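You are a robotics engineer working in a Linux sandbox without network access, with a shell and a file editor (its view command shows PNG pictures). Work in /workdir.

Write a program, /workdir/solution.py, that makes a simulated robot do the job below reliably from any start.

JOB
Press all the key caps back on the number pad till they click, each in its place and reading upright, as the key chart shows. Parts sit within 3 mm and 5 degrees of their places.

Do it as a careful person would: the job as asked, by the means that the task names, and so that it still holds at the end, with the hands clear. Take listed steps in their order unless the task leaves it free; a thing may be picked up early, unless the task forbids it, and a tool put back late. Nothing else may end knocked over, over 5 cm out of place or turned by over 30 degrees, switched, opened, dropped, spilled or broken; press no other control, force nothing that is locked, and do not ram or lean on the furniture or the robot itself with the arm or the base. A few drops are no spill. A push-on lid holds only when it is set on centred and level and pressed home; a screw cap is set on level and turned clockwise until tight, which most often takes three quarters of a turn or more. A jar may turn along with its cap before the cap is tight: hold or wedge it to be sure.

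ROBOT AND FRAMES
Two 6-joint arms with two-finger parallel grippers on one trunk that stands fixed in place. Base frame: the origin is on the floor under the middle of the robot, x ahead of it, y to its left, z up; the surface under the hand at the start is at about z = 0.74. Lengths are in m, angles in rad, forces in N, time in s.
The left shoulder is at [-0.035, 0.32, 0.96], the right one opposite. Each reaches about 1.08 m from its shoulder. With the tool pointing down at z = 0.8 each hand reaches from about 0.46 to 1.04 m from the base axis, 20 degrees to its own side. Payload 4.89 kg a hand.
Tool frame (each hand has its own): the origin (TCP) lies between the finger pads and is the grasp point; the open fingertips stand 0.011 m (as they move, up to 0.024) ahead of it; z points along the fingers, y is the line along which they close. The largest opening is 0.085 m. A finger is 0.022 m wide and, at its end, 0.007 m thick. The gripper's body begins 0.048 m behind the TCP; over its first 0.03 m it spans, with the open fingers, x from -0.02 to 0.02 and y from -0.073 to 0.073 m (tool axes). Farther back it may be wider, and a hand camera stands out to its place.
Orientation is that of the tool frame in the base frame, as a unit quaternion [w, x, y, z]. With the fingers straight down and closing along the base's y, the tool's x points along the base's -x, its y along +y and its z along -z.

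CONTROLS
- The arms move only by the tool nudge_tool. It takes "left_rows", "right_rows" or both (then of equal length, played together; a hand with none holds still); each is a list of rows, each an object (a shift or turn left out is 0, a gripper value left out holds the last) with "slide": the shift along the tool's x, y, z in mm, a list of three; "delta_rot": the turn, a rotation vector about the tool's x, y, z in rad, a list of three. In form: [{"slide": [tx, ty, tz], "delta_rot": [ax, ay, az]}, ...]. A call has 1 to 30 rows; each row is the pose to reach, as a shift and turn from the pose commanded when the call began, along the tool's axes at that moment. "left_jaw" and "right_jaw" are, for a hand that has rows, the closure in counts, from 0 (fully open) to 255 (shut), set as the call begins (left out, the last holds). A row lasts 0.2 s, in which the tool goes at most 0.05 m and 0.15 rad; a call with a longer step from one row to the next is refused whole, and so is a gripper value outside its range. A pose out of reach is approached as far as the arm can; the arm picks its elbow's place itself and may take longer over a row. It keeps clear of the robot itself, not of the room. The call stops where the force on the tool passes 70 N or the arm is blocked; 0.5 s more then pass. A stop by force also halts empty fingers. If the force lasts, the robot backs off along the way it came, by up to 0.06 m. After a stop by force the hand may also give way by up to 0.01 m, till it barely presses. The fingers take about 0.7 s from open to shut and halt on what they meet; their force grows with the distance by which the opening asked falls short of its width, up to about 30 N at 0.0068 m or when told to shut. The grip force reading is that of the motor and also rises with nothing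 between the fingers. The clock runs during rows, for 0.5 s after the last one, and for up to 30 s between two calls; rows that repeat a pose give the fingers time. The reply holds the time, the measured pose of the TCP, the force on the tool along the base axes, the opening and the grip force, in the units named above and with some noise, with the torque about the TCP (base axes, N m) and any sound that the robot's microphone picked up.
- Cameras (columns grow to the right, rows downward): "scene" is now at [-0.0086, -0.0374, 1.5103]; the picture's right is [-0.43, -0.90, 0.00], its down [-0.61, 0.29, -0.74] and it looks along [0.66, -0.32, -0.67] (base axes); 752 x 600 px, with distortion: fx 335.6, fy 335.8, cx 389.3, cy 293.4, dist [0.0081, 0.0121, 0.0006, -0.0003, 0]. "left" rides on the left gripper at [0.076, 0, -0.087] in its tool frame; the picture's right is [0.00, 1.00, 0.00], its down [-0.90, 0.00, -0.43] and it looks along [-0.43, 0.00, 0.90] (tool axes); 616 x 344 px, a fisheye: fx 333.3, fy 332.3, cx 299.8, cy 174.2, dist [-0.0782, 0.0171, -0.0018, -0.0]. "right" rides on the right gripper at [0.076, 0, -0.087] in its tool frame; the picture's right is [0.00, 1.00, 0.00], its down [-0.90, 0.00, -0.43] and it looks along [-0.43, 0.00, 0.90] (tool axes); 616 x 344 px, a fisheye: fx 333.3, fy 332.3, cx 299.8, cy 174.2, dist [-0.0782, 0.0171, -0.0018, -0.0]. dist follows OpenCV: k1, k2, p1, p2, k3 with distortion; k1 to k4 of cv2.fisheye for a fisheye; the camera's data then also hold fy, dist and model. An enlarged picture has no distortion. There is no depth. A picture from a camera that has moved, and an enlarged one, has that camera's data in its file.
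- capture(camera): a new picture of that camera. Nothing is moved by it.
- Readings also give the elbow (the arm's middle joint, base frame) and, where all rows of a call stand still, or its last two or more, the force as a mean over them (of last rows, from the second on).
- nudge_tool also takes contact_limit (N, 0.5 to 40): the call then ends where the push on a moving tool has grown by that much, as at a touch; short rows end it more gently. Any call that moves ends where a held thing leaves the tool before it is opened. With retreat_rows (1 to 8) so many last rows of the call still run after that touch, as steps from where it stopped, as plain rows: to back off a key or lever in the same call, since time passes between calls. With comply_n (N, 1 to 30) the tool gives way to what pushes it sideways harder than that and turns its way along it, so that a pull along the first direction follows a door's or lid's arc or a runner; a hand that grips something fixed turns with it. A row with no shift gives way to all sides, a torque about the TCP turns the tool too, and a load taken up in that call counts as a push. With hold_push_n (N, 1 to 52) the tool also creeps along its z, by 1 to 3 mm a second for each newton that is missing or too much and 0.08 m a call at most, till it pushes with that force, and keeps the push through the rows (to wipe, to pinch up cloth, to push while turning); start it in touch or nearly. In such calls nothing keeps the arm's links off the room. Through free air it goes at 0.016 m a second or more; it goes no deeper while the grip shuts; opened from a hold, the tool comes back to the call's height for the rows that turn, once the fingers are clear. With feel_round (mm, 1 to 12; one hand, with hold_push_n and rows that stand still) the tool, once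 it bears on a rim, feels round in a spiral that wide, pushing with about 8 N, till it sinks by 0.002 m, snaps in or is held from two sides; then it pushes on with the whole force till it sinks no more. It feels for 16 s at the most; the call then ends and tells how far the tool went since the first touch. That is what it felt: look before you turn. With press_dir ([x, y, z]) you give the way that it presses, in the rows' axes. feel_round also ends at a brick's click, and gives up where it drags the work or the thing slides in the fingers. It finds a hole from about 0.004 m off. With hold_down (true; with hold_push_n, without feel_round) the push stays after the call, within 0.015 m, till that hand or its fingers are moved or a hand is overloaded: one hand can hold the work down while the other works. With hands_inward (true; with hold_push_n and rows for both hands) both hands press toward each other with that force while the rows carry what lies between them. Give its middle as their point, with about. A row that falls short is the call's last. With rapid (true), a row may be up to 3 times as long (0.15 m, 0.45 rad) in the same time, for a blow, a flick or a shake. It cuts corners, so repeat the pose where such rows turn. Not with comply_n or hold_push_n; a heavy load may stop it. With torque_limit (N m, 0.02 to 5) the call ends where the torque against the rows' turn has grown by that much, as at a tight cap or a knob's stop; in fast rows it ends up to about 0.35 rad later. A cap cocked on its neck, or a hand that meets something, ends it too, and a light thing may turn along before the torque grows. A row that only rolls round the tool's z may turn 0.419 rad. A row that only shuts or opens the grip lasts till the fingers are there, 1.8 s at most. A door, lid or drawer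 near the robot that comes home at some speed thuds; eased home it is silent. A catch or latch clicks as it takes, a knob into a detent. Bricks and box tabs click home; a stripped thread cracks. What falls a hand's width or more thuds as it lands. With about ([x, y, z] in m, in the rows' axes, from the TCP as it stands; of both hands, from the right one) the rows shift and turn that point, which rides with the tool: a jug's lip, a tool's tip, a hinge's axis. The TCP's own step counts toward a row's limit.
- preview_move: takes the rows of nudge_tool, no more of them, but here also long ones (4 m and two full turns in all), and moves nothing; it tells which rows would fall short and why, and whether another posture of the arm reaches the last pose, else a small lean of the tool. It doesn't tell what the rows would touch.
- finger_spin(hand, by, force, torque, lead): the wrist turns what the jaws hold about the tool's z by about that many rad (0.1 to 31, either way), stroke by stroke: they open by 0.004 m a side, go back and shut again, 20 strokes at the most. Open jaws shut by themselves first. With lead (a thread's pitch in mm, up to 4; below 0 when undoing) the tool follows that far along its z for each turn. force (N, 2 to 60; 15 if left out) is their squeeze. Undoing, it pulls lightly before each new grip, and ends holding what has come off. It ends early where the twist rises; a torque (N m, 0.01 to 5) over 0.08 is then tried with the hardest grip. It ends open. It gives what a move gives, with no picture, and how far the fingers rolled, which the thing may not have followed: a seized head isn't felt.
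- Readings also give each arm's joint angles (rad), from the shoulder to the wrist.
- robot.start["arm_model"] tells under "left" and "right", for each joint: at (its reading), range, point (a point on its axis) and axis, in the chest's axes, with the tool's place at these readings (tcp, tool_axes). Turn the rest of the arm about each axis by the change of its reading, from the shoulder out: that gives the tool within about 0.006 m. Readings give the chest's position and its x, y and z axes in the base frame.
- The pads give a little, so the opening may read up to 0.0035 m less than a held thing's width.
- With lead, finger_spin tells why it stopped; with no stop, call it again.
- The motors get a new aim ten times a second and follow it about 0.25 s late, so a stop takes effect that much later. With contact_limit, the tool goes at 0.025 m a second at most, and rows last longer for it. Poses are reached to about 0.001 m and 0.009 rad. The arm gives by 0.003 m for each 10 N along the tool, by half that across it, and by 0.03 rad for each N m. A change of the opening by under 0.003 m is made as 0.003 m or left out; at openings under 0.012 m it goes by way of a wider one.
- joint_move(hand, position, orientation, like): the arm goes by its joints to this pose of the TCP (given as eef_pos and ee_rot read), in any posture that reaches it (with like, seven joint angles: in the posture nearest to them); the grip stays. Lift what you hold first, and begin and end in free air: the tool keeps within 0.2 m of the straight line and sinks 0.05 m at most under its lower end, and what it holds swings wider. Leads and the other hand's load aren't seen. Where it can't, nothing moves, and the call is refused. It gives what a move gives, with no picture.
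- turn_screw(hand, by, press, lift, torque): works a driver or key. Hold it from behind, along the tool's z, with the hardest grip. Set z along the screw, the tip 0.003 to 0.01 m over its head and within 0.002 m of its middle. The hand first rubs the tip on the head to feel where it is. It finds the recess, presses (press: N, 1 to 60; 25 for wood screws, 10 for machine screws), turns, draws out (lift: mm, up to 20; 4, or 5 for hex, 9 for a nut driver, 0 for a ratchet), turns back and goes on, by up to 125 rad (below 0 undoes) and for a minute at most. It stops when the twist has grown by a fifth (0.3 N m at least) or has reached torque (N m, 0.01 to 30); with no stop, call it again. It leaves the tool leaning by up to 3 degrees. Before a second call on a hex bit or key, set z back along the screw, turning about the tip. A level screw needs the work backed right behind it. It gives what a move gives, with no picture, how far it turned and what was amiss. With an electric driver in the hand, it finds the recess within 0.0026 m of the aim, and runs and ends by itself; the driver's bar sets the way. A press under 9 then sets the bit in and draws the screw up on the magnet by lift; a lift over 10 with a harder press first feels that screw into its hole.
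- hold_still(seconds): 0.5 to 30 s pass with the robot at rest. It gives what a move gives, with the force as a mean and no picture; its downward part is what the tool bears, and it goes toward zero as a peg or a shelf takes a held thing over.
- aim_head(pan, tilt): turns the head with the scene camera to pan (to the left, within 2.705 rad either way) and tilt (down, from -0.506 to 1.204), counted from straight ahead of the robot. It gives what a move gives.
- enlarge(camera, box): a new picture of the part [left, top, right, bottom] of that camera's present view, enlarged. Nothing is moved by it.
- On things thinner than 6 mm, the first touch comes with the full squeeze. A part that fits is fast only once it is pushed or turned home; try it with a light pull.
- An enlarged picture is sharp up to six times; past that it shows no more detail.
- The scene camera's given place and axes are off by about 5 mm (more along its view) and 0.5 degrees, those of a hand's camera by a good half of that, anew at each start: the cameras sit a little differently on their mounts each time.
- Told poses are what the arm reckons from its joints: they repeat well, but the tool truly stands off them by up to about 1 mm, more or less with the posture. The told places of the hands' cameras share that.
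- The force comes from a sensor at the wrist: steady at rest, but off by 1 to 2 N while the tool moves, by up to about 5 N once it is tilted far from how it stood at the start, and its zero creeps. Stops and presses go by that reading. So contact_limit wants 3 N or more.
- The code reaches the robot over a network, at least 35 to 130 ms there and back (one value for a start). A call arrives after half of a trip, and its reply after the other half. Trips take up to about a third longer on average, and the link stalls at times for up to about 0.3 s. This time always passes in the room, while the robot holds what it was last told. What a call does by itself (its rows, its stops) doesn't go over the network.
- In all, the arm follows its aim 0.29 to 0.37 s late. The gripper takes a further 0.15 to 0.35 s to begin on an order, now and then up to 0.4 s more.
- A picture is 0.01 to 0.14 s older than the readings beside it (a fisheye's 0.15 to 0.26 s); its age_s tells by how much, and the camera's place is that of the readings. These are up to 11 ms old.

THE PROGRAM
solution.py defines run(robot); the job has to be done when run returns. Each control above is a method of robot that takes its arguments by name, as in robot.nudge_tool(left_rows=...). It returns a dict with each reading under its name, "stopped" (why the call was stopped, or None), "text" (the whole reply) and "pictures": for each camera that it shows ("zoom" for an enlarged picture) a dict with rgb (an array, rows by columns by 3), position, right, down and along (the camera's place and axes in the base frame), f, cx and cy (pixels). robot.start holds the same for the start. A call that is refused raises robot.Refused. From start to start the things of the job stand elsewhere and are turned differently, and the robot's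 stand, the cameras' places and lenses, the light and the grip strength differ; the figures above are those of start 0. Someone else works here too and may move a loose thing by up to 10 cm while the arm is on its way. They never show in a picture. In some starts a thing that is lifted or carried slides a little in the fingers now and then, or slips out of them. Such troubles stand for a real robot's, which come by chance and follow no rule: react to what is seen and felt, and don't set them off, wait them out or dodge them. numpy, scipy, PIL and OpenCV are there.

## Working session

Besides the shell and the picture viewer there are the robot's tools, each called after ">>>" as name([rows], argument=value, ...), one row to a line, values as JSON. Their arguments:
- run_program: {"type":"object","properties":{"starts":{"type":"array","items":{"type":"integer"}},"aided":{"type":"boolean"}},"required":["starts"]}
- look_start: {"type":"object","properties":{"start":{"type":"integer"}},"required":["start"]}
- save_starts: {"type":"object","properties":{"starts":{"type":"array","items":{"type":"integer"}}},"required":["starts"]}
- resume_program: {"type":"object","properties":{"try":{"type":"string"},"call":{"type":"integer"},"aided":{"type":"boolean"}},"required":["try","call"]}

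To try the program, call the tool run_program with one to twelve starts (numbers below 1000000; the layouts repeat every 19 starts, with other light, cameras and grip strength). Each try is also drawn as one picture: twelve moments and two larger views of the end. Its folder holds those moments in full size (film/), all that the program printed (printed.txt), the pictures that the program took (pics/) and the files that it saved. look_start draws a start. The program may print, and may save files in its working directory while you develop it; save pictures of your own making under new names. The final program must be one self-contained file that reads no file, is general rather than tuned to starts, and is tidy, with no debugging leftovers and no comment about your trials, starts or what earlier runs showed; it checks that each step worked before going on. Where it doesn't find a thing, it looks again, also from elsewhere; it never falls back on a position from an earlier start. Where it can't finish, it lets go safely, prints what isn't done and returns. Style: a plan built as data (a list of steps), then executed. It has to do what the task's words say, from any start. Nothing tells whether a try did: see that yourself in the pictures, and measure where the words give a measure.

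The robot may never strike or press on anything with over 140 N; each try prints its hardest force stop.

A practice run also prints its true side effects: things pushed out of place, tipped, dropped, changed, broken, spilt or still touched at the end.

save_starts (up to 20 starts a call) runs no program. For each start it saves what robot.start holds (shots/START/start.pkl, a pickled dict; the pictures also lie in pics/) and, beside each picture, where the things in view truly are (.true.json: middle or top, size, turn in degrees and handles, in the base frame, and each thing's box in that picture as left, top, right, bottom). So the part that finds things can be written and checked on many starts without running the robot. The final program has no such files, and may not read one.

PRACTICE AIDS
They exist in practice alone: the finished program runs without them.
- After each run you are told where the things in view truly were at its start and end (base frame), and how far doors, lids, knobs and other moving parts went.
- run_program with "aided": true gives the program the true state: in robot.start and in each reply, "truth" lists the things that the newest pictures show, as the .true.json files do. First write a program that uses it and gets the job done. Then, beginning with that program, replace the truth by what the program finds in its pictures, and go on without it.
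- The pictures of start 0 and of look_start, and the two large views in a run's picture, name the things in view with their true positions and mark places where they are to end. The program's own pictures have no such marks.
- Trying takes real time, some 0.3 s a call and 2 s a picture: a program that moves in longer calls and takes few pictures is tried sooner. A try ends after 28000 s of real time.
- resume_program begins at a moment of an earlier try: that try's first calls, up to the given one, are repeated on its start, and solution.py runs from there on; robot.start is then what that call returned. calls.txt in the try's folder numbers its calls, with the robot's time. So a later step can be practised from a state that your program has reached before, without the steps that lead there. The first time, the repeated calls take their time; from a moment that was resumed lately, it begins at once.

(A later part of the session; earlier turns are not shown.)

```bash
cd /workdir; sed -n 1,420p dev/src.py
```

```text
"""Press the loose key caps back on the number pad, as the key chart shows.

The signs are read off the chart.  The right hand finds the pad and the caps,
takes each cap by its upper edge (no finger fits between seated caps), sets it
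on its stem, lets go and presses it home with the shut fingertips.  A cap that
has moved or fallen is looked for, stood on its foot again and taken anew.
"""
from collections import namedtuple

import cv2
import numpy as np
from numpy.lib.stride_tricks import sliding_window_view
from scipy.ndimage import map_coordinates
from scipy.optimize import least_squares
from scipy.spatial import cKDTree
from scipy.spatial.transform import Rotation

MM = 0.001
UP = np.array([0.0, 0.0, 1.0])

# The keys by column and row, on the pad as on the chart.
KEYS = {
    "num lock": (0, 0), "slash": (1, 0), "star": (2, 0), "minus": (3, 0),
    "seven": (0, 1), "eight": (1, 1), "nine": (2, 1), "plus": (3, 1.5),
    "four": (0, 2), "five": (1, 2), "six": (2, 2),
    "one": (0, 3), "two": (1, 3), "three": (2, 3), "enter": (3, 3.5),
    "zero": (0.5, 4), "dot": (2, 4),
}

# Sizes of the parts.  The x axis of a cap or the pad points to the top of its signs.
KEY_PITCH = 19.05 * MM
STEMS = np.array([(2 - row, 1.5 - col, 0) for col, row in KEYS.values()]) * KEY_PITCH
CAP_HEIGHT = 12 * MM
CAP_TAPER = 1.4 * MM          # the top is this much smaller than the foot, on each side
SOCKET = 9 * MM               # width of the funnel under a cap
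BODY_SIZE = np.array([131, 95]) * MM
BODY_MIDDLE = np.array([4, 0, 0]) * MM
BODY_TOP = 16 * MM            # heights over the table
STEM_MIDDLE = 23.8 * MM
STEM_TOP = 26.7 * MM
SEATED_TOP = 33 * MM
SWITCH = ((14 * MM, 21 * MM), (4.5 * MM, STEM_TOP))     # width and top of housing and stem
RESTING_TILTS = np.array([0, np.pi / 2 + CAP_TAPER / CAP_HEIGHT, np.pi])
UPSIDE_DOWN = 2.5             # from this tilt on
CLICK_TRAVEL = 1.2 * MM       # a cap rests this much higher till it is pressed home

# The hand.
TIP = 23.7 * MM               # fingertips ahead of the TCP, once they are nearly shut
FINGER = (22 * MM, 8 * MM)    # width and thickness
WIDE = 85 * MM
PLAY = 3.5 * MM               # between an open finger and the cap
EDGE_GRIP, FIRM_GRIP = 3 * MM, 7 * MM
WRIST = (-2.7, 1.95)          # the yaws that the wrist reaches all over the table
TIPPING = 1.12                # the hand leans this far to tip a cap over
GIVE = 0.5 * MM               # per newton, along the tool
TRAVEL = 72 * MM              # heights of the TCP over the table
SURVEY = 0.31
TABLE_GUESS = 0.74
PATIENCE = 3600               # seconds, after which nothing is tried a second time

# The parts of the table that are looked over, from where the pad lies at first.
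TILES = [(x, y, 0) for x in (0, -0.17, -0.34, 0.14) for y in (0, 0.19, -0.19, 0.38, -0.38)]

# Signs are compared as maps of ink.
PIXEL = 0.155 * MM
PLAN_PIXEL = 0.6 * MM
CHART_SIZE, CHART_FIRST, CHART_PITCH = (460, 620), (72.5, 134.5), 105
SIGN_SIDE = 45
SIGN_GRID = np.array([(22 - i, 22 - j, 0) for i in range(SIGN_SIDE) for j in range(SIGN_SIDE)]) * 2 * PIXEL
GOOD_SIGN, GOOD_SHAPE = 0.9, 0.45

Sign = namedtuple("Sign", "light ink")
Cap = namedtuple("Cap", "name top axes match")
Grip = namedtuple("Grip", "place yaw width depth")


class Trouble(Exception):
    """A step did not work."""


class DeadEnd(Trouble):
    """A step did not work, and repeating it at once will not help."""


# ---------------------------------------------------------------- geometry

def turn(rotvec):
    return Rotation.from_rotvec(rotvec).as_matrix()


def level(yaw):
    return turn([0, 0, yaw])


def tool_axes(yaw, lean=0.0):
    """Fingers down, the camera looking toward yaw; lean swings the camera up."""
    return level(yaw) @ np.diag([-1.0, 1.0, -1.0]) @ turn([0, lean, 0])


def wrap(angle):
    return (angle + np.pi) % (2 * np.pi) - np.pi


def heading(axes):
    return np.arctan2(axes[1, 0], axes[0, 0])


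def tilt(axes):
    return np.arccos(np.clip(axes[2, 2], -1, 1))


def at_height(point, z):
    return np.array([point[0], point[1], z])


def apart(a, b):
    return np.hypot(a[0] - b[0], a[1] - b[1])


def stem_of(name):
    return STEMS[list(KEYS).index(name)]


def foot_size(name):
    """A cap's foot along its x and y; a key between two rows or columns spans both."""
    col, row = KEYS[name]
    return 18 * MM + 2 * KEY_PITCH * np.array([row % 1, col % 1])


def solid(top, axes, size, height=0.0, taper=0.0):
    """Points that fill a block, given the middle of its top and the size of its foot."""
    x, y, z = (np.linspace(0, 1, int(np.ceil(side / (2.5 * MM))) + 1) for side in (*size, height))
    grid = np.stack(np.meshgrid(x - 0.5, y - 0.5, z), -1).reshape(-1, 3)
    sides = size - 2 * taper * (1 - grid[:, 2:])
    return top + np.c_[grid[:, :2] * sides, -grid[:, 2] * height] @ axes.T


def cap_points(cap):
    return solid(cap.top, cap.axes, foot_size(cap.name), CAP_HEIGHT, CAP_TAPER)


def fingertips(gap):
    """How far they stand ahead of the TCP: they swing back as they open."""
    return TIP - max(gap - 12 * MM, 0) ** 2 / 0.43


def under_fingers(points, grip):
    """Which of the points lie in the way of the fingers as they come down and shut."""
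    local = np.abs((points - grip.place) @ level(grip.yaw))
    return (local[:, 0] < FINGER[0] / 2 + MM) & (local[:, 1] < grip.width / 2 + PLAY + FINGER[1])


def grip_on(points, obstacles, yaw, shift, depth):
    """The grip on these points that goes this deep, or as deep as the obstacles allow."""
    local = points @ level(yaw)
    middle = (local.min(0) + local.max(0)) / 2 + [shift, 0, 0]
    top = local[np.abs(local[:, 0] - middle[0]) < FINGER[0] / 2, 2].max()
    grip = Grip(level(yaw) @ middle, yaw, np.ptp(local[:, 1]), depth)
    tips = max(top - depth, obstacles[under_fingers(obstacles, grip), 2].max(initial=0) + 0.4 * MM)
    return grip._replace(place=at_height(grip.place, tips + fingertips(grip.width)), depth=top - tips)


def askew(cap, grip):
    """By how much the fingers miss closing square on two faces of the cap."""
    return np.arccos(min(np.abs(level(grip.yaw)[:, 1] @ cap.axes).max(), 1))


def tipping(up):
    """The lean of the hand that best rights a held cap whose top faces this way, and the tilt that is left."""
    leans = np.linspace(0, TIPPING, 15)
    tilts = np.arccos(np.clip([(tool_axes(0, lean) @ up)[2] for lean in leans], -1, 1))
    if tilts[0] > UPSIDE_DOWN:
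        return TIPPING, tilts[-1]
    best = tilts.argmin() if tilts[0] - tilts.min() > 0.3 else 0
    return leans[best], tilts[best]


# ---------------------------------------------------------------- pictures

class View:
    """A picture without distortion, with its camera's place and axes."""

    def __init__(self, rgb, f, centre, place, axes):
        self.rgb, self.f, self.centre = rgb, f, np.array(centre)
        self.place, self.axes = place, axes
        self.seen = None

    def project(self, points):
        q = (np.asarray(points) - self.place) @ self.axes
        return self.centre + self.f * q[..., :2] / q[..., 2:]

    def on_level(self, pixels, z):
        flat = (np.asarray(pixels, float) - self.centre) / self.f
        ray = np.concatenate([flat, np.ones_like(flat[..., :1])], -1) @ self.axes.T
        return self.place + ray * (z - self.place[2]) / ray[..., 2:]

    def facing(self, point, half, pixel=PIXEL, plane=np.eye(3)):
        """The plane through the point as if seen squarely, its x axis up."""
        n = int(half / pixel)
        axes = plane @ np.array([[0, -1, 0], [-1, 0, 0], [0, 0, -1.0]])
        q = (point - self.place) @ axes
        f = q[2] / pixel
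        centre = n - f * q[:2] / q[2]
        mine, new = (np.array([[k, 0, c[0]], [0, k, c[1]], [0, 0, 1]])
                     for k, c in ((self.f, self.centre), (f, centre)))
        warp = mine @ self.axes.T @ axes @ np.linalg.inv(new)
        shrink = self.f * pixel / np.linalg.norm(q)
        source = cv2.GaussianBlur(self.rgb, (0, 0), 0.4 * max(shrink, 1))
        how = dict(dsize=(2 * n + 1, 2 * n + 1), flags=cv2.INTER_LINEAR | cv2.WARP_INVERSE_MAP)
        view = View(cv2.warpPerspective(source, warp, borderMode=cv2.BORDER_REPLICATE, **how),
                    f, centre, self.place, axes)
        view.seen = cv2.warpPerspective(np.ones(source.shape[:2], np.float32), warp, **how) > 0.99
        return view

    def mask(self, points, margin):
        """The pixels that the hull of these points covers."""
        hull = cv2.convexHull(np.round(self.project(points)).astype(np.int32))
        return cv2.dilate(cv2.fillConvexPoly(np.zeros(self.rgb.shape[:2], np.uint8), hull, 1), disc(margin)) > 0


def disc(size):
    return cv2.getStructuringElement(cv2.MORPH_ELLIPSE, (size, size))


def channels(rgb):
    return cv2.GaussianBlur(rgb.astype(np.float32), (0, 0), 0.9).transpose(2, 0, 1)


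def ink_map(rgb, light):
    """How far thin strokes stand out from their ground, whatever the shading."""
    r, g, b = channels(rgb)
    grey = 0.5 * r + 0.4 * g + 0.1 * b + 4
    if light:
        ink = 1 - cv2.morphologyEx(grey, cv2.MORPH_OPEN, disc(19)) / grey
    else:
        ink = 1 - grey / cv2.morphologyEx(grey, cv2.MORPH_CLOSE, disc(19))
    return cv2.GaussianBlur(ink, (0, 0), 1.2)


def orange_patches(rgb):
    """Masks of the orange patches, the largest first."""
    r, g, b = channels(rgb)
    orange = (r > 1.55 * g) & (r < 3.2 * g) & (g > 1.35 * b) & (r > 50)
    _, labels, stats, _ = cv2.connectedComponentsWithStats(orange.astype(np.uint8))
    order = 1 + np.argsort(-stats[1:, cv2.CC_STAT_AREA])
    return [labels == k for k in order[:5] if stats[k, cv2.CC_STAT_AREA] >= 30]


def panel_corners(rgb, enter):
    """Corners of the chart's dark panel round this Enter key, clockwise from top left."""
    grey = channels(rgb).mean(0)
    reach = int(np.sqrt(enter.sum()))
    near = cv2.dilate(enter.astype(np.uint8), np.ones((reach, reach), np.uint8)) > 0
    dark = (grey < np.mean(np.percentile(grey[near], [12, 90]))) | enter
    dark = cv2.morphologyEx(dark.astype(np.uint8), cv2.MORPH_CLOSE, disc(3))
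    parts = cv2.connectedComponents(dark, connectivity=4)[1]
    panel = (parts == np.bincount(parts[enter]).argmax()).astype(np.uint8)
    if panel[[0, -1]].any() or panel[:, [0, -1]].any():
        return None
    rim = max(cv2.findContours(panel, cv2.RETR_EXTERNAL, cv2.CHAIN_APPROX_NONE)[0], key=len)
    quad = cv2.approxPolyDP(cv2.convexHull(rim), 0.03 * len(rim), True)[:, 0].astype(float)
    if len(quad) != 4 or not 10 < cv2.contourArea(rim) / enter.sum() < 25:
        return None
    rim, sides = rim[:, 0].astype(float), []
    for a, b in zip(quad, np.roll(quad, -1, 0)):
        along = (rim - a) @ (b - a) / ((b - a) @ (b - a))
        off = np.linalg.norm(rim - a - along[:, None] * (b - a), axis=1) / np.linalg.norm(b - a)
        straight = rim[(np.abs(along - 0.5) < 0.35) & (off < 0.08)]
        if len(straight) < 20:
            return None
        dx, dy, x, y = cv2.fitLine(straight, cv2.DIST_HUBER, 0, 0.01, 0.01).ravel()
        sides.append(np.cross([x, y, 1], [x + dx, y + dy, 1]))
    corners = np.cross(np.roll(sides, 1, 0), sides)
    corners = corners[:, :2] / corners[:, 2:]
    middle = np.argwhere(enter).mean(0)[::-1]
    return np.roll(corners, 2 - np.linalg.norm(corners - middle, axis=1).argmin(), 0)


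def chart_signs(rgb):
    """The sign of each key, if the picture shows the whole chart."""
    w, h = CHART_SIZE
    for enter in orange_patches(rgb):
        corners = panel_corners(rgb, enter)
        if corners is None:
            continue
        warp = cv2.getPerspectiveTransform(np.float32(corners), np.float32([[0, 0], [w, 0], [w, h], [0, h]]))
        flat = cv2.warpPerspective(rgb, warp, CHART_SIZE, flags=cv2.INTER_CUBIC)
        signs = {}
        for name, cell in KEYS.items():
            middle = np.array(CHART_FIRST) + CHART_PITCH * np.array(cell)
            key = cv2.getRectSubPix(flat, (2 * SIGN_SIDE - 1,) * 2, tuple(middle))
            low, ground, high = np.percentile(key[..., 0], [1, 50, 99])
            light = bool(high - ground > ground - low)
            signs[name] = Sign(light, ink_map(key, light)[::2, ::2])
        bars = [sign.ink[27:, 12:33].mean(1).max() for sign in signs.values()]
        if min(bars) > 0.2:
            return signs
    return None


def normalised(ink):
    ink = ink.ravel() - ink.mean()
    return ink / max(np.linalg.norm(ink), 2.0)


def ink_reader(view, light, top, axes):
    """A function giving the ink that a cap's top shows in a pose near this one."""
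    flat = view.facing(top, 15 * MM, plane=axes)
    ink = ink_map(flat.rgb, light).astype(float)
    return lambda p, r: map_coordinates(ink, flat.project(p + SIGN_GRID @ r.T).T[::-1], order=1, mode="nearest")


def fit_sign(view, sign, cap):
    """Refine a cap's pose within the plane of its top."""
    read, wanted = ink_reader(view, sign.light, cap.top, cap.axes), normalised(sign.ink)

    def pose(x):
        return cap.top + cap.axes[:, :2] @ x[:2] * MM, cap.axes @ level(0.1 * x[2])

    def misfit(x):
        return normalised(read(*pose(x))) - wanted

    def slopes(x):
        return np.array([(misfit(x + e) - misfit(x - e)) / 0.1 for e in 0.05 * np.eye(3)]).T

    x = least_squares(misfit, np.zeros(3), slopes, max_nfev=25, ftol=1e-4, xtol=1e-4).x
    return Cap(cap.name, *pose(x), float(normalised(read(*pose(x))) @ wanted))


def rough_matches(view, signs, point, reach, plane=np.eye(3)):
    """For each sign, its best place and turn within reach of the point; the best first."""
    flat = view.facing(point, reach + 11 * MM, plane=plane)
    best = {name: Cap(name, point, plane, -1.0) for name in signs}
    for light in {sign.light for sign in signs.values()}:
        ink = cv2.GaussianBlur((ink_map(flat.rgb, light) * flat.seen)[::2, ::2], (0, 0), 0.8)
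        middle = (len(ink) - 1) / 2
        box = (SIGN_SIDE, SIGN_SIDE)
        for degrees in range(0, 360, 10):
            warp = cv2.getRotationMatrix2D((middle, middle), -degrees, 1)
            turned = cv2.warpAffine(ink, warp, ink.shape)
            inked = cv2.blur(turned * turned, box)[22:-22, 22:-22] > 0.003
            for name, sign in signs.items():
                if sign.light == light:
                    scores = cv2.matchTemplate(turned, sign.ink, cv2.TM_CCOEFF_NORMED) * inked
                    _, score, _, (u, v) = cv2.minMaxLoc(scores)
                    if score > best[name].match:
                        axes = plane @ level(np.radians(degrees))
                        shift = np.array([middle - v - 22, middle - u - 22, 0]) * 2 * PIXEL
                        best[name] = Cap(name, point + axes @ shift, axes, score)
    return sorted(best.values(), key=lambda cap: -cap.match)


def identify(view, signs, point, reach=6 * MM):
    """The upright cap whose top lies at this point, or None."""
    fits = [fit_sign(view, signs[cap.name], cap) for cap in rough_matches(view, signs, point, reach)[:4]]
    best = max(fits, key=lambda cap: cap.match)
    return best if best.match > GOOD_SIGN else None


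def find_sign(view, name, sign, point, reach, plane=np.eye(3)):
    """The cap with this sign that fits best within reach of the point."""
    return fit_sign(view, sign, rough_matches(view, {name: sign}, point, reach, plane)[0])


def clutter(view, point, half, yaw=0.0):
    """A plan view round the point, and its pixels that are not bare table."""
    flat = view.facing(point, half, PLAN_PIXEL, level(yaw))
    r, g, b = np.log(channels(flat.rgb) + 8)
    both = np.dstack([g, 2 * (r - b)])
    edges = np.hypot(cv2.Sobel(both, -1, 1, 0), cv2.Sobel(both, -1, 0, 1)).max(2) > 0.28
    return flat, cv2.morphologyEx((edges | ~flat.seen).astype(np.uint8), cv2.MORPH_CLOSE, disc(9))


def lumps(flat, busy, z):
    """Where a plan view shows things of a cap's size lying free on the table."""
    found = []
    for rim in cv2.findContours(busy, cv2.RETR_LIST, cv2.CHAIN_APPROX_SIMPLE)[0]:
        middle, size, _ = cv2.minAreaRect(rim)
        short, long = np.sort(size) * PLAN_PIXEL / MM
        if cv2.contourArea(rim, True) < 0 and 10 < short < 32 and 14 < long < 52:
            found.append(flat.on_level(middle, z))
    return found


def changes(earlier, flat, watched, z):
    """Where, among the watched pixels, a plan view differs from an earlier one; the plainest first."""
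    now, then = (np.log(channels(view.rgb) + 15).transpose(1, 2, 0) for view in (flat, earlier))
    both = cv2.erode((flat.seen & earlier.seen).astype(np.uint8), disc(21)) > 0
    if not both.any():
        return []
    now -= np.median((now - then)[both], axis=0)
    off = np.maximum(now - cv2.dilate(then, disc(5)), cv2.erode(then, disc(5)) - now).max(2)
    weight = cv2.GaussianBlur(((off > 0.07) & (watched > 0) & both).astype(np.float32), (0, 0), 12)
    peaks = np.argwhere((weight == cv2.dilate(weight, disc(41))) & (weight > 0.1))
    return list(flat.on_level(peaks[np.argsort(-weight[tuple(peaks.T)])][:4, ::-1], z))


def red_spots(view, z):
    """Pixels and places of the red spots that have a stem's size."""
    r, g, b = channels(view.rgb)
    red = (r - np.maximum(g, b) > 15) & (r > 1.8 * g)
    _, _, stats, pixels = cv2.connectedComponentsWithStats(red.astype(np.uint8))
    spots = view.on_level(pixels, z)
    area = stats[:, 4] * (np.linalg.norm(spots - view.place, axis=1) / view.f / MM) ** 2
    whole = (stats[:, :2].min(1) > 0) & ((stats[:, :2] + stats[:, 2:4]).max(1) < len(red))
    keep = whole & (area > 10) & (area < 60)
    return pixels[keep], spots[keep]


def find_stems(view, z):
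    """Pad middle and yaw, with the keys and pixels of the red stems that agree; or None."""
    pixels, spots = red_spots(view, z)
    steps = (spots[:, None] - spots[None]).reshape(-1, 3)
    steps = steps[np.abs(np.linalg.norm(steps, axis=1) - KEY_PITCH) < 1.5 * MM]
    if len(steps) < 16:
        return None
    grain = np.angle(np.exp(4j * np.arctan2(steps[:, 1], steps[:, 0])).sum()) / 4
    best = None
    for yaw in wrap(grain + np.arange(4) * np.pi / 2):
        grid = STEMS @ level(yaw).T
```

```bash
cd /workdir; sed -n 420,820p dev/src.py
```

```text
        grid = STEMS @ level(yaw).T
        for middle in (spots[:, None] - grid[None]).reshape(-1, 3):
            gaps = np.linalg.norm(spots[:, None] - (grid + middle)[None], axis=2)
            hit = gaps.min(1) < 3.5 * MM
            if best is None or hit.sum() > len(best[2]):
                best = middle, yaw, gaps.argmin(1)[hit], pixels[hit]
    return best if len(best[2]) >= 15 else None


# ---------------------------------------------------------------- caps that lie anyhow

class Shape:
    """A cap's edges and plain faces as sample points round its middle."""

    def __init__(self, name):
        half = foot_size(name) / 2
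        ring = np.array([(1, 1), (-1, 1), (-1, -1), (1, -1)])
        foot, top, mouth = (np.c_[ring * size, np.full(4, z * CAP_HEIGHT)]
                            for size, z in ((half, -0.5), (half - CAP_TAPER, 0.5), (SOCKET / 2, -0.5)))
        sides = np.cross(np.roll(foot, -1, 0) - foot, top - foot)
        self.normals = np.r_[sides / np.linalg.norm(sides, axis=1)[:, None], [UP, -UP]]
        edges, plain = [], []
        for i in range(4):
            j = (i + 1) % 4
            for a, b, faces in ((foot[i], foot[j], (i, 5)), (top[i], top[j], (i, 4)),
                                (foot[j], top[j], (i, j)), (mouth[i], mouth[j], (5, 5))):
                n = round(np.linalg.norm(b - a) / (4 * MM))
                edges += [(a + (b - a) * (k + 0.5) / n, (b - a) / n, faces) for k in range(n)]
            for s in (0.15, 0.38, 0.62, 0.85):
                low, high, inner = (r[i] + s * (r[j] - r[i]) for r in (foot, top, mouth))
                plain += [(0.7 * low + 0.3 * high, i), (0.3 * low + 0.7 * high, i), ((low + inner) / 2, 5)]
        self.points, self.steps, self.faces = map(np.array, zip(*edges))
        self.plain, self.plain_faces = map(np.array, zip(*plain))


class EdgeView:
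    """How strong a picture's edges are round a point, in each of 12 directions."""

    def __init__(self, view, point):
        sight = (view.place - point) / np.linalg.norm(view.place - point)
        plane = Rotation.align_vectors([sight], [UP])[0].as_matrix()
        self.view = view.facing(point, 65 * MM, 0.25 * MM, plane)
        r, g, b = np.log(channels(self.view.rgb) + 15)
        both = np.dstack([(r + g + b) / 3, 0.7 * (r - b)])
        inside = cv2.erode(self.view.seen.astype(np.uint8), disc(7))[..., None]
        dx, dy = (cv2.Sobel(both, -1, *d) * inside for d in ((1, 0), (0, 1)))
        maps = []
        for angle in np.arange(12) * np.pi / 12:
            c, s = np.cos(angle), np.sin(angle)
            across, along = np.linalg.norm(c * dy - s * dx, axis=2), np.linalg.norm(c * dx + s * dy, axis=2)
            maps.append(np.maximum(across - 2 * along - 0.02, 0))
        maps = np.float32(maps)
        self.edges = maps / (maps + 0.08)
        self.rough = self.edges.max(0)
        self.near = {}

    def within(self, pixels):
        if pixels not in self.near:
            self.near[pixels] = np.array([cv2.GaussianBlur(cv2.dilate(m, disc(2 * pixels + 1)), (0, 0), 0.5 + 0.4 * pixels)
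                                          for m in self.edges])
        return self.near[pixels]

    def outline(self, shape, middles, axes):
        """For each pose: pixels, directions and weights of the edge samples, and which faces show."""
        local = np.einsum("nij,ni->nj", axes, self.view.place - middles)
        shows = local @ shape.normals.T > 12 * MM
        turned = axes.transpose(0, 2, 1)
        points = middles[:, None] + shape.points @ turned
        pixels = self.view.project(points)
        steps = self.view.project(points + shape.steps @ turned) - pixels
        directions = np.round(np.arctan2(steps[..., 1], steps[..., 0]) * 12 / np.pi).astype(int) % 12
        weights = shows[:, shape.faces].any(2) * np.hypot(steps[..., 0], steps[..., 1])
        return pixels, directions, weights / weights.sum(1, keepdims=True), shows

    def cell(self, pixels):
        return tuple(np.clip(np.round(pixels).astype(int), 0, len(self.rough) - 1).T[::-1].transpose(0, 2, 1))

    def agreement(self, shape, middles, axes, slack):
        pixels, directions, weights, shows = self.outline(shape, middles, axes)
        found = (self.within(slack)[(directions, *self.cell(pixels))] * weights).sum(1)
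        plain = self.view.project(middles[:, None] + shape.plain @ axes.transpose(0, 2, 1))
        counted = shows[:, shape.plain_faces]
        return found - 0.5 * (self.rough[self.cell(plain)] * counted).sum(1) / counted.sum(1).clip(6)

    def sweep(self, shape, point, axes, middles):
        """The agreement, roughly, of every one of these turns at every one of these places."""
        pixels, directions, weights, _ = self.outline(shape, np.tile(point, (len(axes), 1)), axes)
        shifts = np.round((self.view.project(middles) - self.view.project(point)) / 5).astype(int)
        reach = np.abs(shifts).max()
        coarse = np.pad(self.within(4)[:, ::5, ::5], ((0, 0), (reach, reach), (reach, reach)))
        windows = sliding_window_view(coarse, (2 * reach + 1,) * 2, axis=(1, 2))
        rows, cols = self.cell(pixels / 5)
        total = np.zeros((len(axes), *windows.shape[-2:]), np.float32)
        for k, weight in enumerate(weights.T.astype(np.float32)):
            total += weight[:, None, None] * windows[directions[:, k], rows[:, k], cols[:, k]]
        return total[:, shifts[:, 1] + reach, shifts[:, 0] + reach]


def fit_shape(views, name, point, middles):
    """The cap, lying in any way, that best fits the edges in all the views."""
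    shape, views = Shape(name), [EdgeView(view, point) for view in views]
    axes = Rotation.random(3000, random_state=0).as_matrix()
    scores = sum(view.sweep(shape, point, axes, middles) for view in views)
    keep = np.argsort(-scores.max(1))[:200]
    middles, axes = middles[scores.argmax(1)[keep]], axes[keep]
    random = np.random.default_rng(0)
    for slack, count, rounds in ((3, 200, 25), (2, 60, 40), (1, 20, 80), (0, 8, 150)):
        middles, axes, scores = middles[:count], axes[:count], np.full(count, -9.0)
        for k in range(rounds):
            size = (slack + 0.5) * random.uniform(0.1, 1, (count, 1)) * (k > 0)
            tried = (middles + random.normal(0, 0.25 * MM, (count, 3)) * size,
                     axes @ turn(random.normal(0, 0.03, (count, 3)) * size))
            new = np.mean([view.agreement(shape, *tried, slack) for view in views], 0)
            better = new > scores
            middles[better], axes[better], scores[better] = tried[0][better], tried[1][better], new[better]
        order = np.argsort(-scores)
        middles, axes, scores = middles[order], axes[order], scores[order]
    return Cap(name, middles[0] + axes[0][:, 2] * CAP_HEIGHT / 2, axes[0], scores[0])


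# ---------------------------------------------------------------- the hand

class Hand:
    """One arm, moved by poses in the base frame, and its camera."""

    def __init__(self, robot, side):
        self.robot, self.side, self.reply = robot, side, robot.start
        self.aim, self.aim_axes = self.place, self.axes      # the commanded pose, as reckoned here
        self.yaw, self.lean = heading(self.axes @ tool_axes(0)), 0.0
        self.base = np.array(robot.start["arm_model"][side]["point"][0])
        self.lens = robot.start["pictures"][side]
        seen_axes = np.array([self.lens[k] for k in ("right", "down", "along")]).T
        self.mount = self.axes.T @ (self.lens["position"] - self.place)
        self.mount_axes = Rotation.from_matrix(self.axes.T @ seen_axes).as_matrix()

    @property
    def place(self):
        return np.array(self.reply[self.side + "_eef_pos"])

    @property
    def axes(self):
        w, x, y, z = self.reply[self.side + "_ee_rot"]
        return Rotation.from_quat([x, y, z, w]).as_matrix()

    @property
    def gap(self):
        return self.reply[self.side + "_finger_gap"]

    def go(self, place, yaw=None, lean=0.0, gap=None, step=0.035, rest=1, touch=None):
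        """Move in a straight line; False if the move was stopped on the way."""
        place, yaw = np.array(place, float), self.yaw if yaw is None else yaw
        shift, swing = place - self.aim, np.array([yaw - self.yaw, lean - self.lean])
        n = int(max(1, np.ceil(np.linalg.norm(shift) / step), np.ceil(np.linalg.norm(swing) / 0.13)))
        if n + rest > 30:
            half = self.yaw + swing[0] / 2, self.lean + swing[1] / 2
            return (self.go(self.aim + shift / 2, *half, gap, step, 0, touch)
                    and self.go(place, yaw, lean, gap, step, rest, touch))
        rows = []
        for t in np.minimum(np.arange(1, n + rest + 1) / n, 1):
            axes = tool_axes(self.yaw + t * swing[0], self.lean + t * swing[1])
            rows.append({"slide": (self.aim_axes.T @ shift * t / MM).tolist(),
                         "delta_rot": Rotation.from_matrix(self.aim_axes.T @ axes).as_rotvec().tolist()})
        order = {self.side + "_rows": rows}
        if gap is not None:
            order[self.side + "_jaw"] = int(np.clip(round(255 * (1 - gap / WIDE)), 0, 255))
        if touch is not None:
            order["contact_limit"] = touch
        self.reply = self.robot.nudge_tool(**order)
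        self.aim, self.aim_axes, self.yaw, self.lean = place, tool_axes(yaw, lean), yaw, lean
        pushing = abs(self.reply[self.side + "_ft_force"][2]) > 4
        if self.reply["stopped"] or (not pushing and np.linalg.norm(self.place - place) > 4 * MM):
            self.aim, self.aim_axes = self.place, self.axes
            midway = yaw - swing[0] / 2
            self.yaw = midway + wrap(np.arctan2(-self.axes[0, 1], self.axes[1, 1]) - midway)
            self.lean = np.arctan2(self.axes[2, 0], -self.axes[2, 2])
            return False
        if not pushing:
            self.aim = place + 0.2 * (self.place - place)
            lag = Rotation.from_matrix(self.aim_axes.T @ self.axes).as_rotvec()
            self.aim_axes = self.aim_axes @ turn(0.1 * lag)
        return True

    def set_gap(self, gap):
        self.go(self.aim, lean=self.lean, gap=gap, rest=2)

    def rise(self, z, gap=None):
        return self.go(at_height(self.aim, max(z, self.aim[2])), lean=self.lean, gap=gap, step=0.02, rest=0)

    def settle(self, target, across, along):
        """Correct the pose till it is this close, sideways and in height: the joints stick."""
        for _ in range(5):
            miss = target - self.place
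            if np.hypot(miss[0], miss[1]) < across and abs(miss[2]) < along:
                return
            if not self.go(self.aim + 0.6 * miss, rest=0, touch=5):
                return

    def to_tool(self, cap):
        return cap._replace(top=(cap.top - self.place) @ self.axes, axes=self.axes.T @ cap.axes)

    def from_tool(self, cap):
        return cap._replace(top=self.place + self.axes @ cap.top, axes=self.axes @ cap.axes)

    def within_reach(self, place):
        out = at_height(place - self.base, 0)
        radius = np.linalg.norm(out)
        return place + out * (np.clip(radius, 0.27, 0.8 if place[2] > 0.9 else 0.9) / radius - 1)

    def look(self, point, half):
        """An enlarged picture of what lies within half of the point."""
        place, axes, lens = self.place + self.axes @ self.mount, self.axes @ self.mount_axes, self.lens
        q = (point - place) @ axes
        angle = np.arctan2(np.hypot(q[0], q[1]), q[2])
        bent = angle * np.polyval([*lens["dist"][::-1], 1], angle ** 2)
        middle = np.array([lens["cx"], lens["cy"]]) + lens["f"] * bent * q[:2] / max(np.hypot(q[0], q[1]), 1e-9)
        size = np.array(lens["rgb"].shape[1::-1])
        side = min(lens["f"] * np.arctan(half / np.linalg.norm(q)), size.min() / 2)
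        middle = np.clip(middle, side, size - side)
        box = [int(v) for v in (*(middle - side), *(middle + side))]
        zoom = self.robot.enlarge(camera=self.side, box=box)["pictures"]["zoom"]
        return View(zoom["rgb"], zoom["f"], (zoom["cx"], zoom["cy"]), place, axes)

    def station(self, point, z, yaw=0.0, slant=0.25):
        """Where the TCP stands when the camera looks down on the point at this slant."""
        camera = tool_axes(yaw) @ self.mount
        back = (z + camera[2] - point[2]) * np.tan(slant) * level(yaw)[:, 0]
        return self.within_reach(at_height(point - camera - back, z))


# ---------------------------------------------------------------- the job

class Job:
    def __init__(self, robot):
        self.robot = robot
        self.hand = Hand(robot, "right")
        self.table = TABLE_GUESS
        self.signs = None
        self.pad = self.pad_yaw = None
        self.origin = None       # where the pad lay at first
        self.loose = {}          # name: Cap, upright on the table where it was last seen
        self.seated = set()      # the caps that have clicked
        self.done = set()        # those of them that were last seen in place and upright
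        self.tile_plans = {}     # the first plan view of each tile
        self.pad_plan = None     # a plan view of the pad with nothing astray on it
        self.holding = None      # the grip that took the cap now in the fingers
        self.bad_grips = []
        self.bad_spots = []      # where a closer look showed no cap
        self.lost_at = None
        self.first_round = True  # hemmed-in caps wait till the others are gone
        self.reasons = {}        # name: why it was left

    # ---- places

    def on_table(self, point, height=0.0):
        return at_height(point, self.table + height)

    def home(self, name):
        """The cap as it stands once it is pressed home."""
        axes = level(self.pad_yaw)
        return Cap(name, self.on_table(self.pad + axes @ stem_of(name), SEATED_TOP), axes, 1.0)

    def over_pad(self, points):
        return (np.abs((points - self.pad) @ level(self.pad_yaw) - BODY_MIDDLE)[..., :2] < BODY_SIZE / 2).all(-1)

    def body(self):
        axes = level(self.pad_yaw)
        return solid(self.on_table(self.pad + axes @ BODY_MIDDLE, BODY_TOP), axes, BODY_SIZE, BODY_TOP)

    def solids(self):
        """Points that fill the pad's body and the known caps."""
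        return np.concatenate([self.body(), *map(cap_points, [*self.loose.values(), *map(self.home, self.seated)])])

    def switches(self):
        return np.concatenate([solid(self.on_table(cap.top, top), cap.axes, np.full(2, width))
                               for cap in map(self.home, KEYS) for width, top in SWITCH])

    def travel(self, place, yaw=0.0, gap=None):
        """Go there without sweeping low over anything; False if the hand was stopped."""
        hand = self.hand
        high = max(place[2], hand.aim[2], self.table + TRAVEL)
        if hand.aim[2] < high - 5 * MM and not hand.rise(high):
            return False
        if high - place[2] > 5 * MM and not hand.go(at_height(place, high), yaw, gap=gap, rest=0):
            return False
        return hand.go(place, yaw, gap=gap, rest=2)

    def survey_view(self, point):
        """A wide view from high up; the hand stays over the middle of the table."""
        place = self.hand.station(point, self.table + SURVEY)
        if self.origin is not None:
            place[:2] = self.origin[:2] + np.clip((place - self.origin)[:2], [-0.4, -0.3], [0.1, 0.3])
        self.travel(place, gap=WIDE)
        return self.hand.look(point, 0.15)

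    # ---- getting ready

    def clear_left_arm(self):
        left = Hand(self.robot, "left")
        if not left.go(left.base * [1, 1, 0] + [0.38, -0.08, 1.1], 0.0):
            raise Trouble("the left arm did not get out of the way")

    def pad_in(self, view, point):
        """The pad's middle and yaw, told by a seated cap or else by the bare stems; or None."""
        for name in sorted(self.seated)[:3]:
            cap = rough_matches(view, {name: self.signs[name]}, self.on_table(point, SEATED_TOP), 0.13)[0]
            cap = identify(self.hand.look(cap.top, 0.05), self.signs, cap.top)
            if cap and cap.name == name:
                return cap.top - cap.axes @ stem_of(name), heading(cap.axes)
        return find_stems(view, self.table + STEM_MIDDLE)

    def find_pad(self):
        """Look for it from high up: round its last place, or round where the head looks."""
        scene = self.robot.start["pictures"]["scene"]
        gaze = scene["position"] + scene["along"] * (self.table - scene["position"][2]) / scene["along"][2]
        for dx, dy in ((0, 0), (1, 0), (-1, 0), (0, 1), (0, -1), (1, -1), (1, 1), (-1, 1), (-1, -1)):
            point = self.on_table(gaze if self.pad is None else self.pad) + 0.15 * np.array([dx, dy, 0])
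            found = self.pad_in(self.survey_view(point), point)
            if found:
                self.pad, self.pad_yaw = self.on_table(found[0], STEM_MIDDLE), found[1]
                self.origin = self.lost_at = self.pad if self.origin is None else self.origin
                return
        raise Trouble("the number pad was not found")

    def chart_pictures(self):
        """Pictures that may show the chart: the head's, with the arm in several places, then the hand's."""
        for side in (None, -0.25, 0.0):
            if side is not None:
                self.travel(self.on_table(self.pad + [-0.2, side, 0], SURVEY))
            rgb = self.robot.capture(camera="scene")["pictures"]["scene"]["rgb"]
            for patch in orange_patches(rgb):
                pixels = np.argwhere(patch)[:, ::-1]
                tall = np.ptp(pixels[:, 1]) + 1
                middle = pixels.mean(0) - tall * np.array([0.9, 0.7])
                for half in (2.2 * tall, 3.0 * tall):
                    box = np.clip([middle - half, middle + half], 0, rgb.shape[1::-1]).astype(int)
                    if np.diff(box, axis=0).min() >= 60:
                        yield self.robot.enlarge(camera="scene", box=box.ravel().tolist())["pictures"]["zoom"]["rgb"]
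        for side in (-0.09, -0.02, 0.06):
            self.hand.go(self.on_table(self.pad + [-0.06, side, 0], 0.26), 0.0, lean=-0.9, rest=2)
            for half in (0.15, 0.25):
                yield self.hand.look(self.on_table(self.pad + [0.23, side, 0], 0.13), half).rgb

    def read_chart(self):
        self.signs = next(filter(None, map(chart_signs, self.chart_pictures())), None)
        if not self.signs:
            raise Trouble("the key chart could not be read")

    def bare_spot(self):
        """A piece of bare table before or right of the pad, with room for the hand to lean."""
        for room in (32 * MM, 24 * MM):
            for shift in ((-0.14, 0, 0), (-0.1, -0.17, 0), (-0.14, 0.1, 0)):
                point = self.on_table(self.pad + shift)
                flat, busy = clutter(self.survey_view(point), point, 0.12)
                free = cv2.distanceTransform(np.pad(1 - busy, 1), cv2.DIST_L2, 5)[1:-1, 1:-1] * PLAN_PIXEL > room
                spots = flat.on_level(np.argwhere(free)[:, ::-1], self.table)
                x, y, _ = (spots - self.pad).T
                spots = spots[(x < -0.12) | ((y < -0.09) & (x < 0.03))]
                if len(spots):
                    return spots[np.linalg.norm(spots - point, axis=1).argmin()]
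        raise Trouble("no bare piece of table was found")

    def feel_table(self):
        """Touch the table, to know its height as the arm reckons it."""
        hand = self.hand
        for _ in range(3):
            spot = self.bare_spot()
            self.travel(spot + (TIP + 20 * MM) * UP, gap=0)
            if hand.go(spot + (TIP + 5 * MM) * UP, step=3 * MM, touch=4):
                touched = not hand.go(spot + (TIP - 8 * MM) * UP, step=0.7 * MM, touch=3)
                if touched and abs(hand.place[2] - TIP - self.table) < 6 * MM:
                    self.table = hand.place[2] - TIP
                    return
        raise Trouble("the table's height could not be felt")

    def measure_pad(self):
        """Find the pad's pose and the camera's true mount together, from views of the stems."""
        hand, z = self.hand, self.table + STEM_MIDDLE
        self.pad = at_height(self.pad, z)
        shots = []
        for yaw, height, side in ((0, 0.16, 0.07), (0, 0.16, -0.07), (-1.57, 0.14, 0), (-1.57, TRAVEL, 0),
                                  (-0.8, TRAVEL, 0), (0, TRAVEL, 0), (0.8, TRAVEL, 0), (1.57, TRAVEL, 0),
                                  (1.57, 0.14, 0)):
            self.travel(hand.station(self.pad + [0, side, 0], self.table + height, yaw, 0.3), yaw, WIDE)
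            view = hand.look(self.pad, 0.065)
            found = find_stems(view, z)
            if found:
                shots.append((view, hand.place, hand.axes, *found[2:]))
                self.pad, self.pad_yaw = found[:2]
        if len(shots) < 6:
            raise Trouble("the pad's stems could not be seen well")

        def unpack(x):
            return (hand.mount + x[:3] * MM, hand.mount_axes @ turn(x[3:6] * 0.002),
                    self.pad + at_height(x[6:8], 0) * MM, self.pad_yaw + x[8] * 0.01)

        def misfit(x):
            mount, mount_axes, pad, yaw = unpack(x)
            gaps = [0.02 * x[:6]]
            for view, place, axes, keys, pixels in shots:
                view.place, view.axes = place + axes @ mount, axes @ mount_axes
                gaps.append((view.on_level(pixels, z) - pad - STEMS[keys] @ level(yaw).T)[:, :2].ravel() / MM)
```

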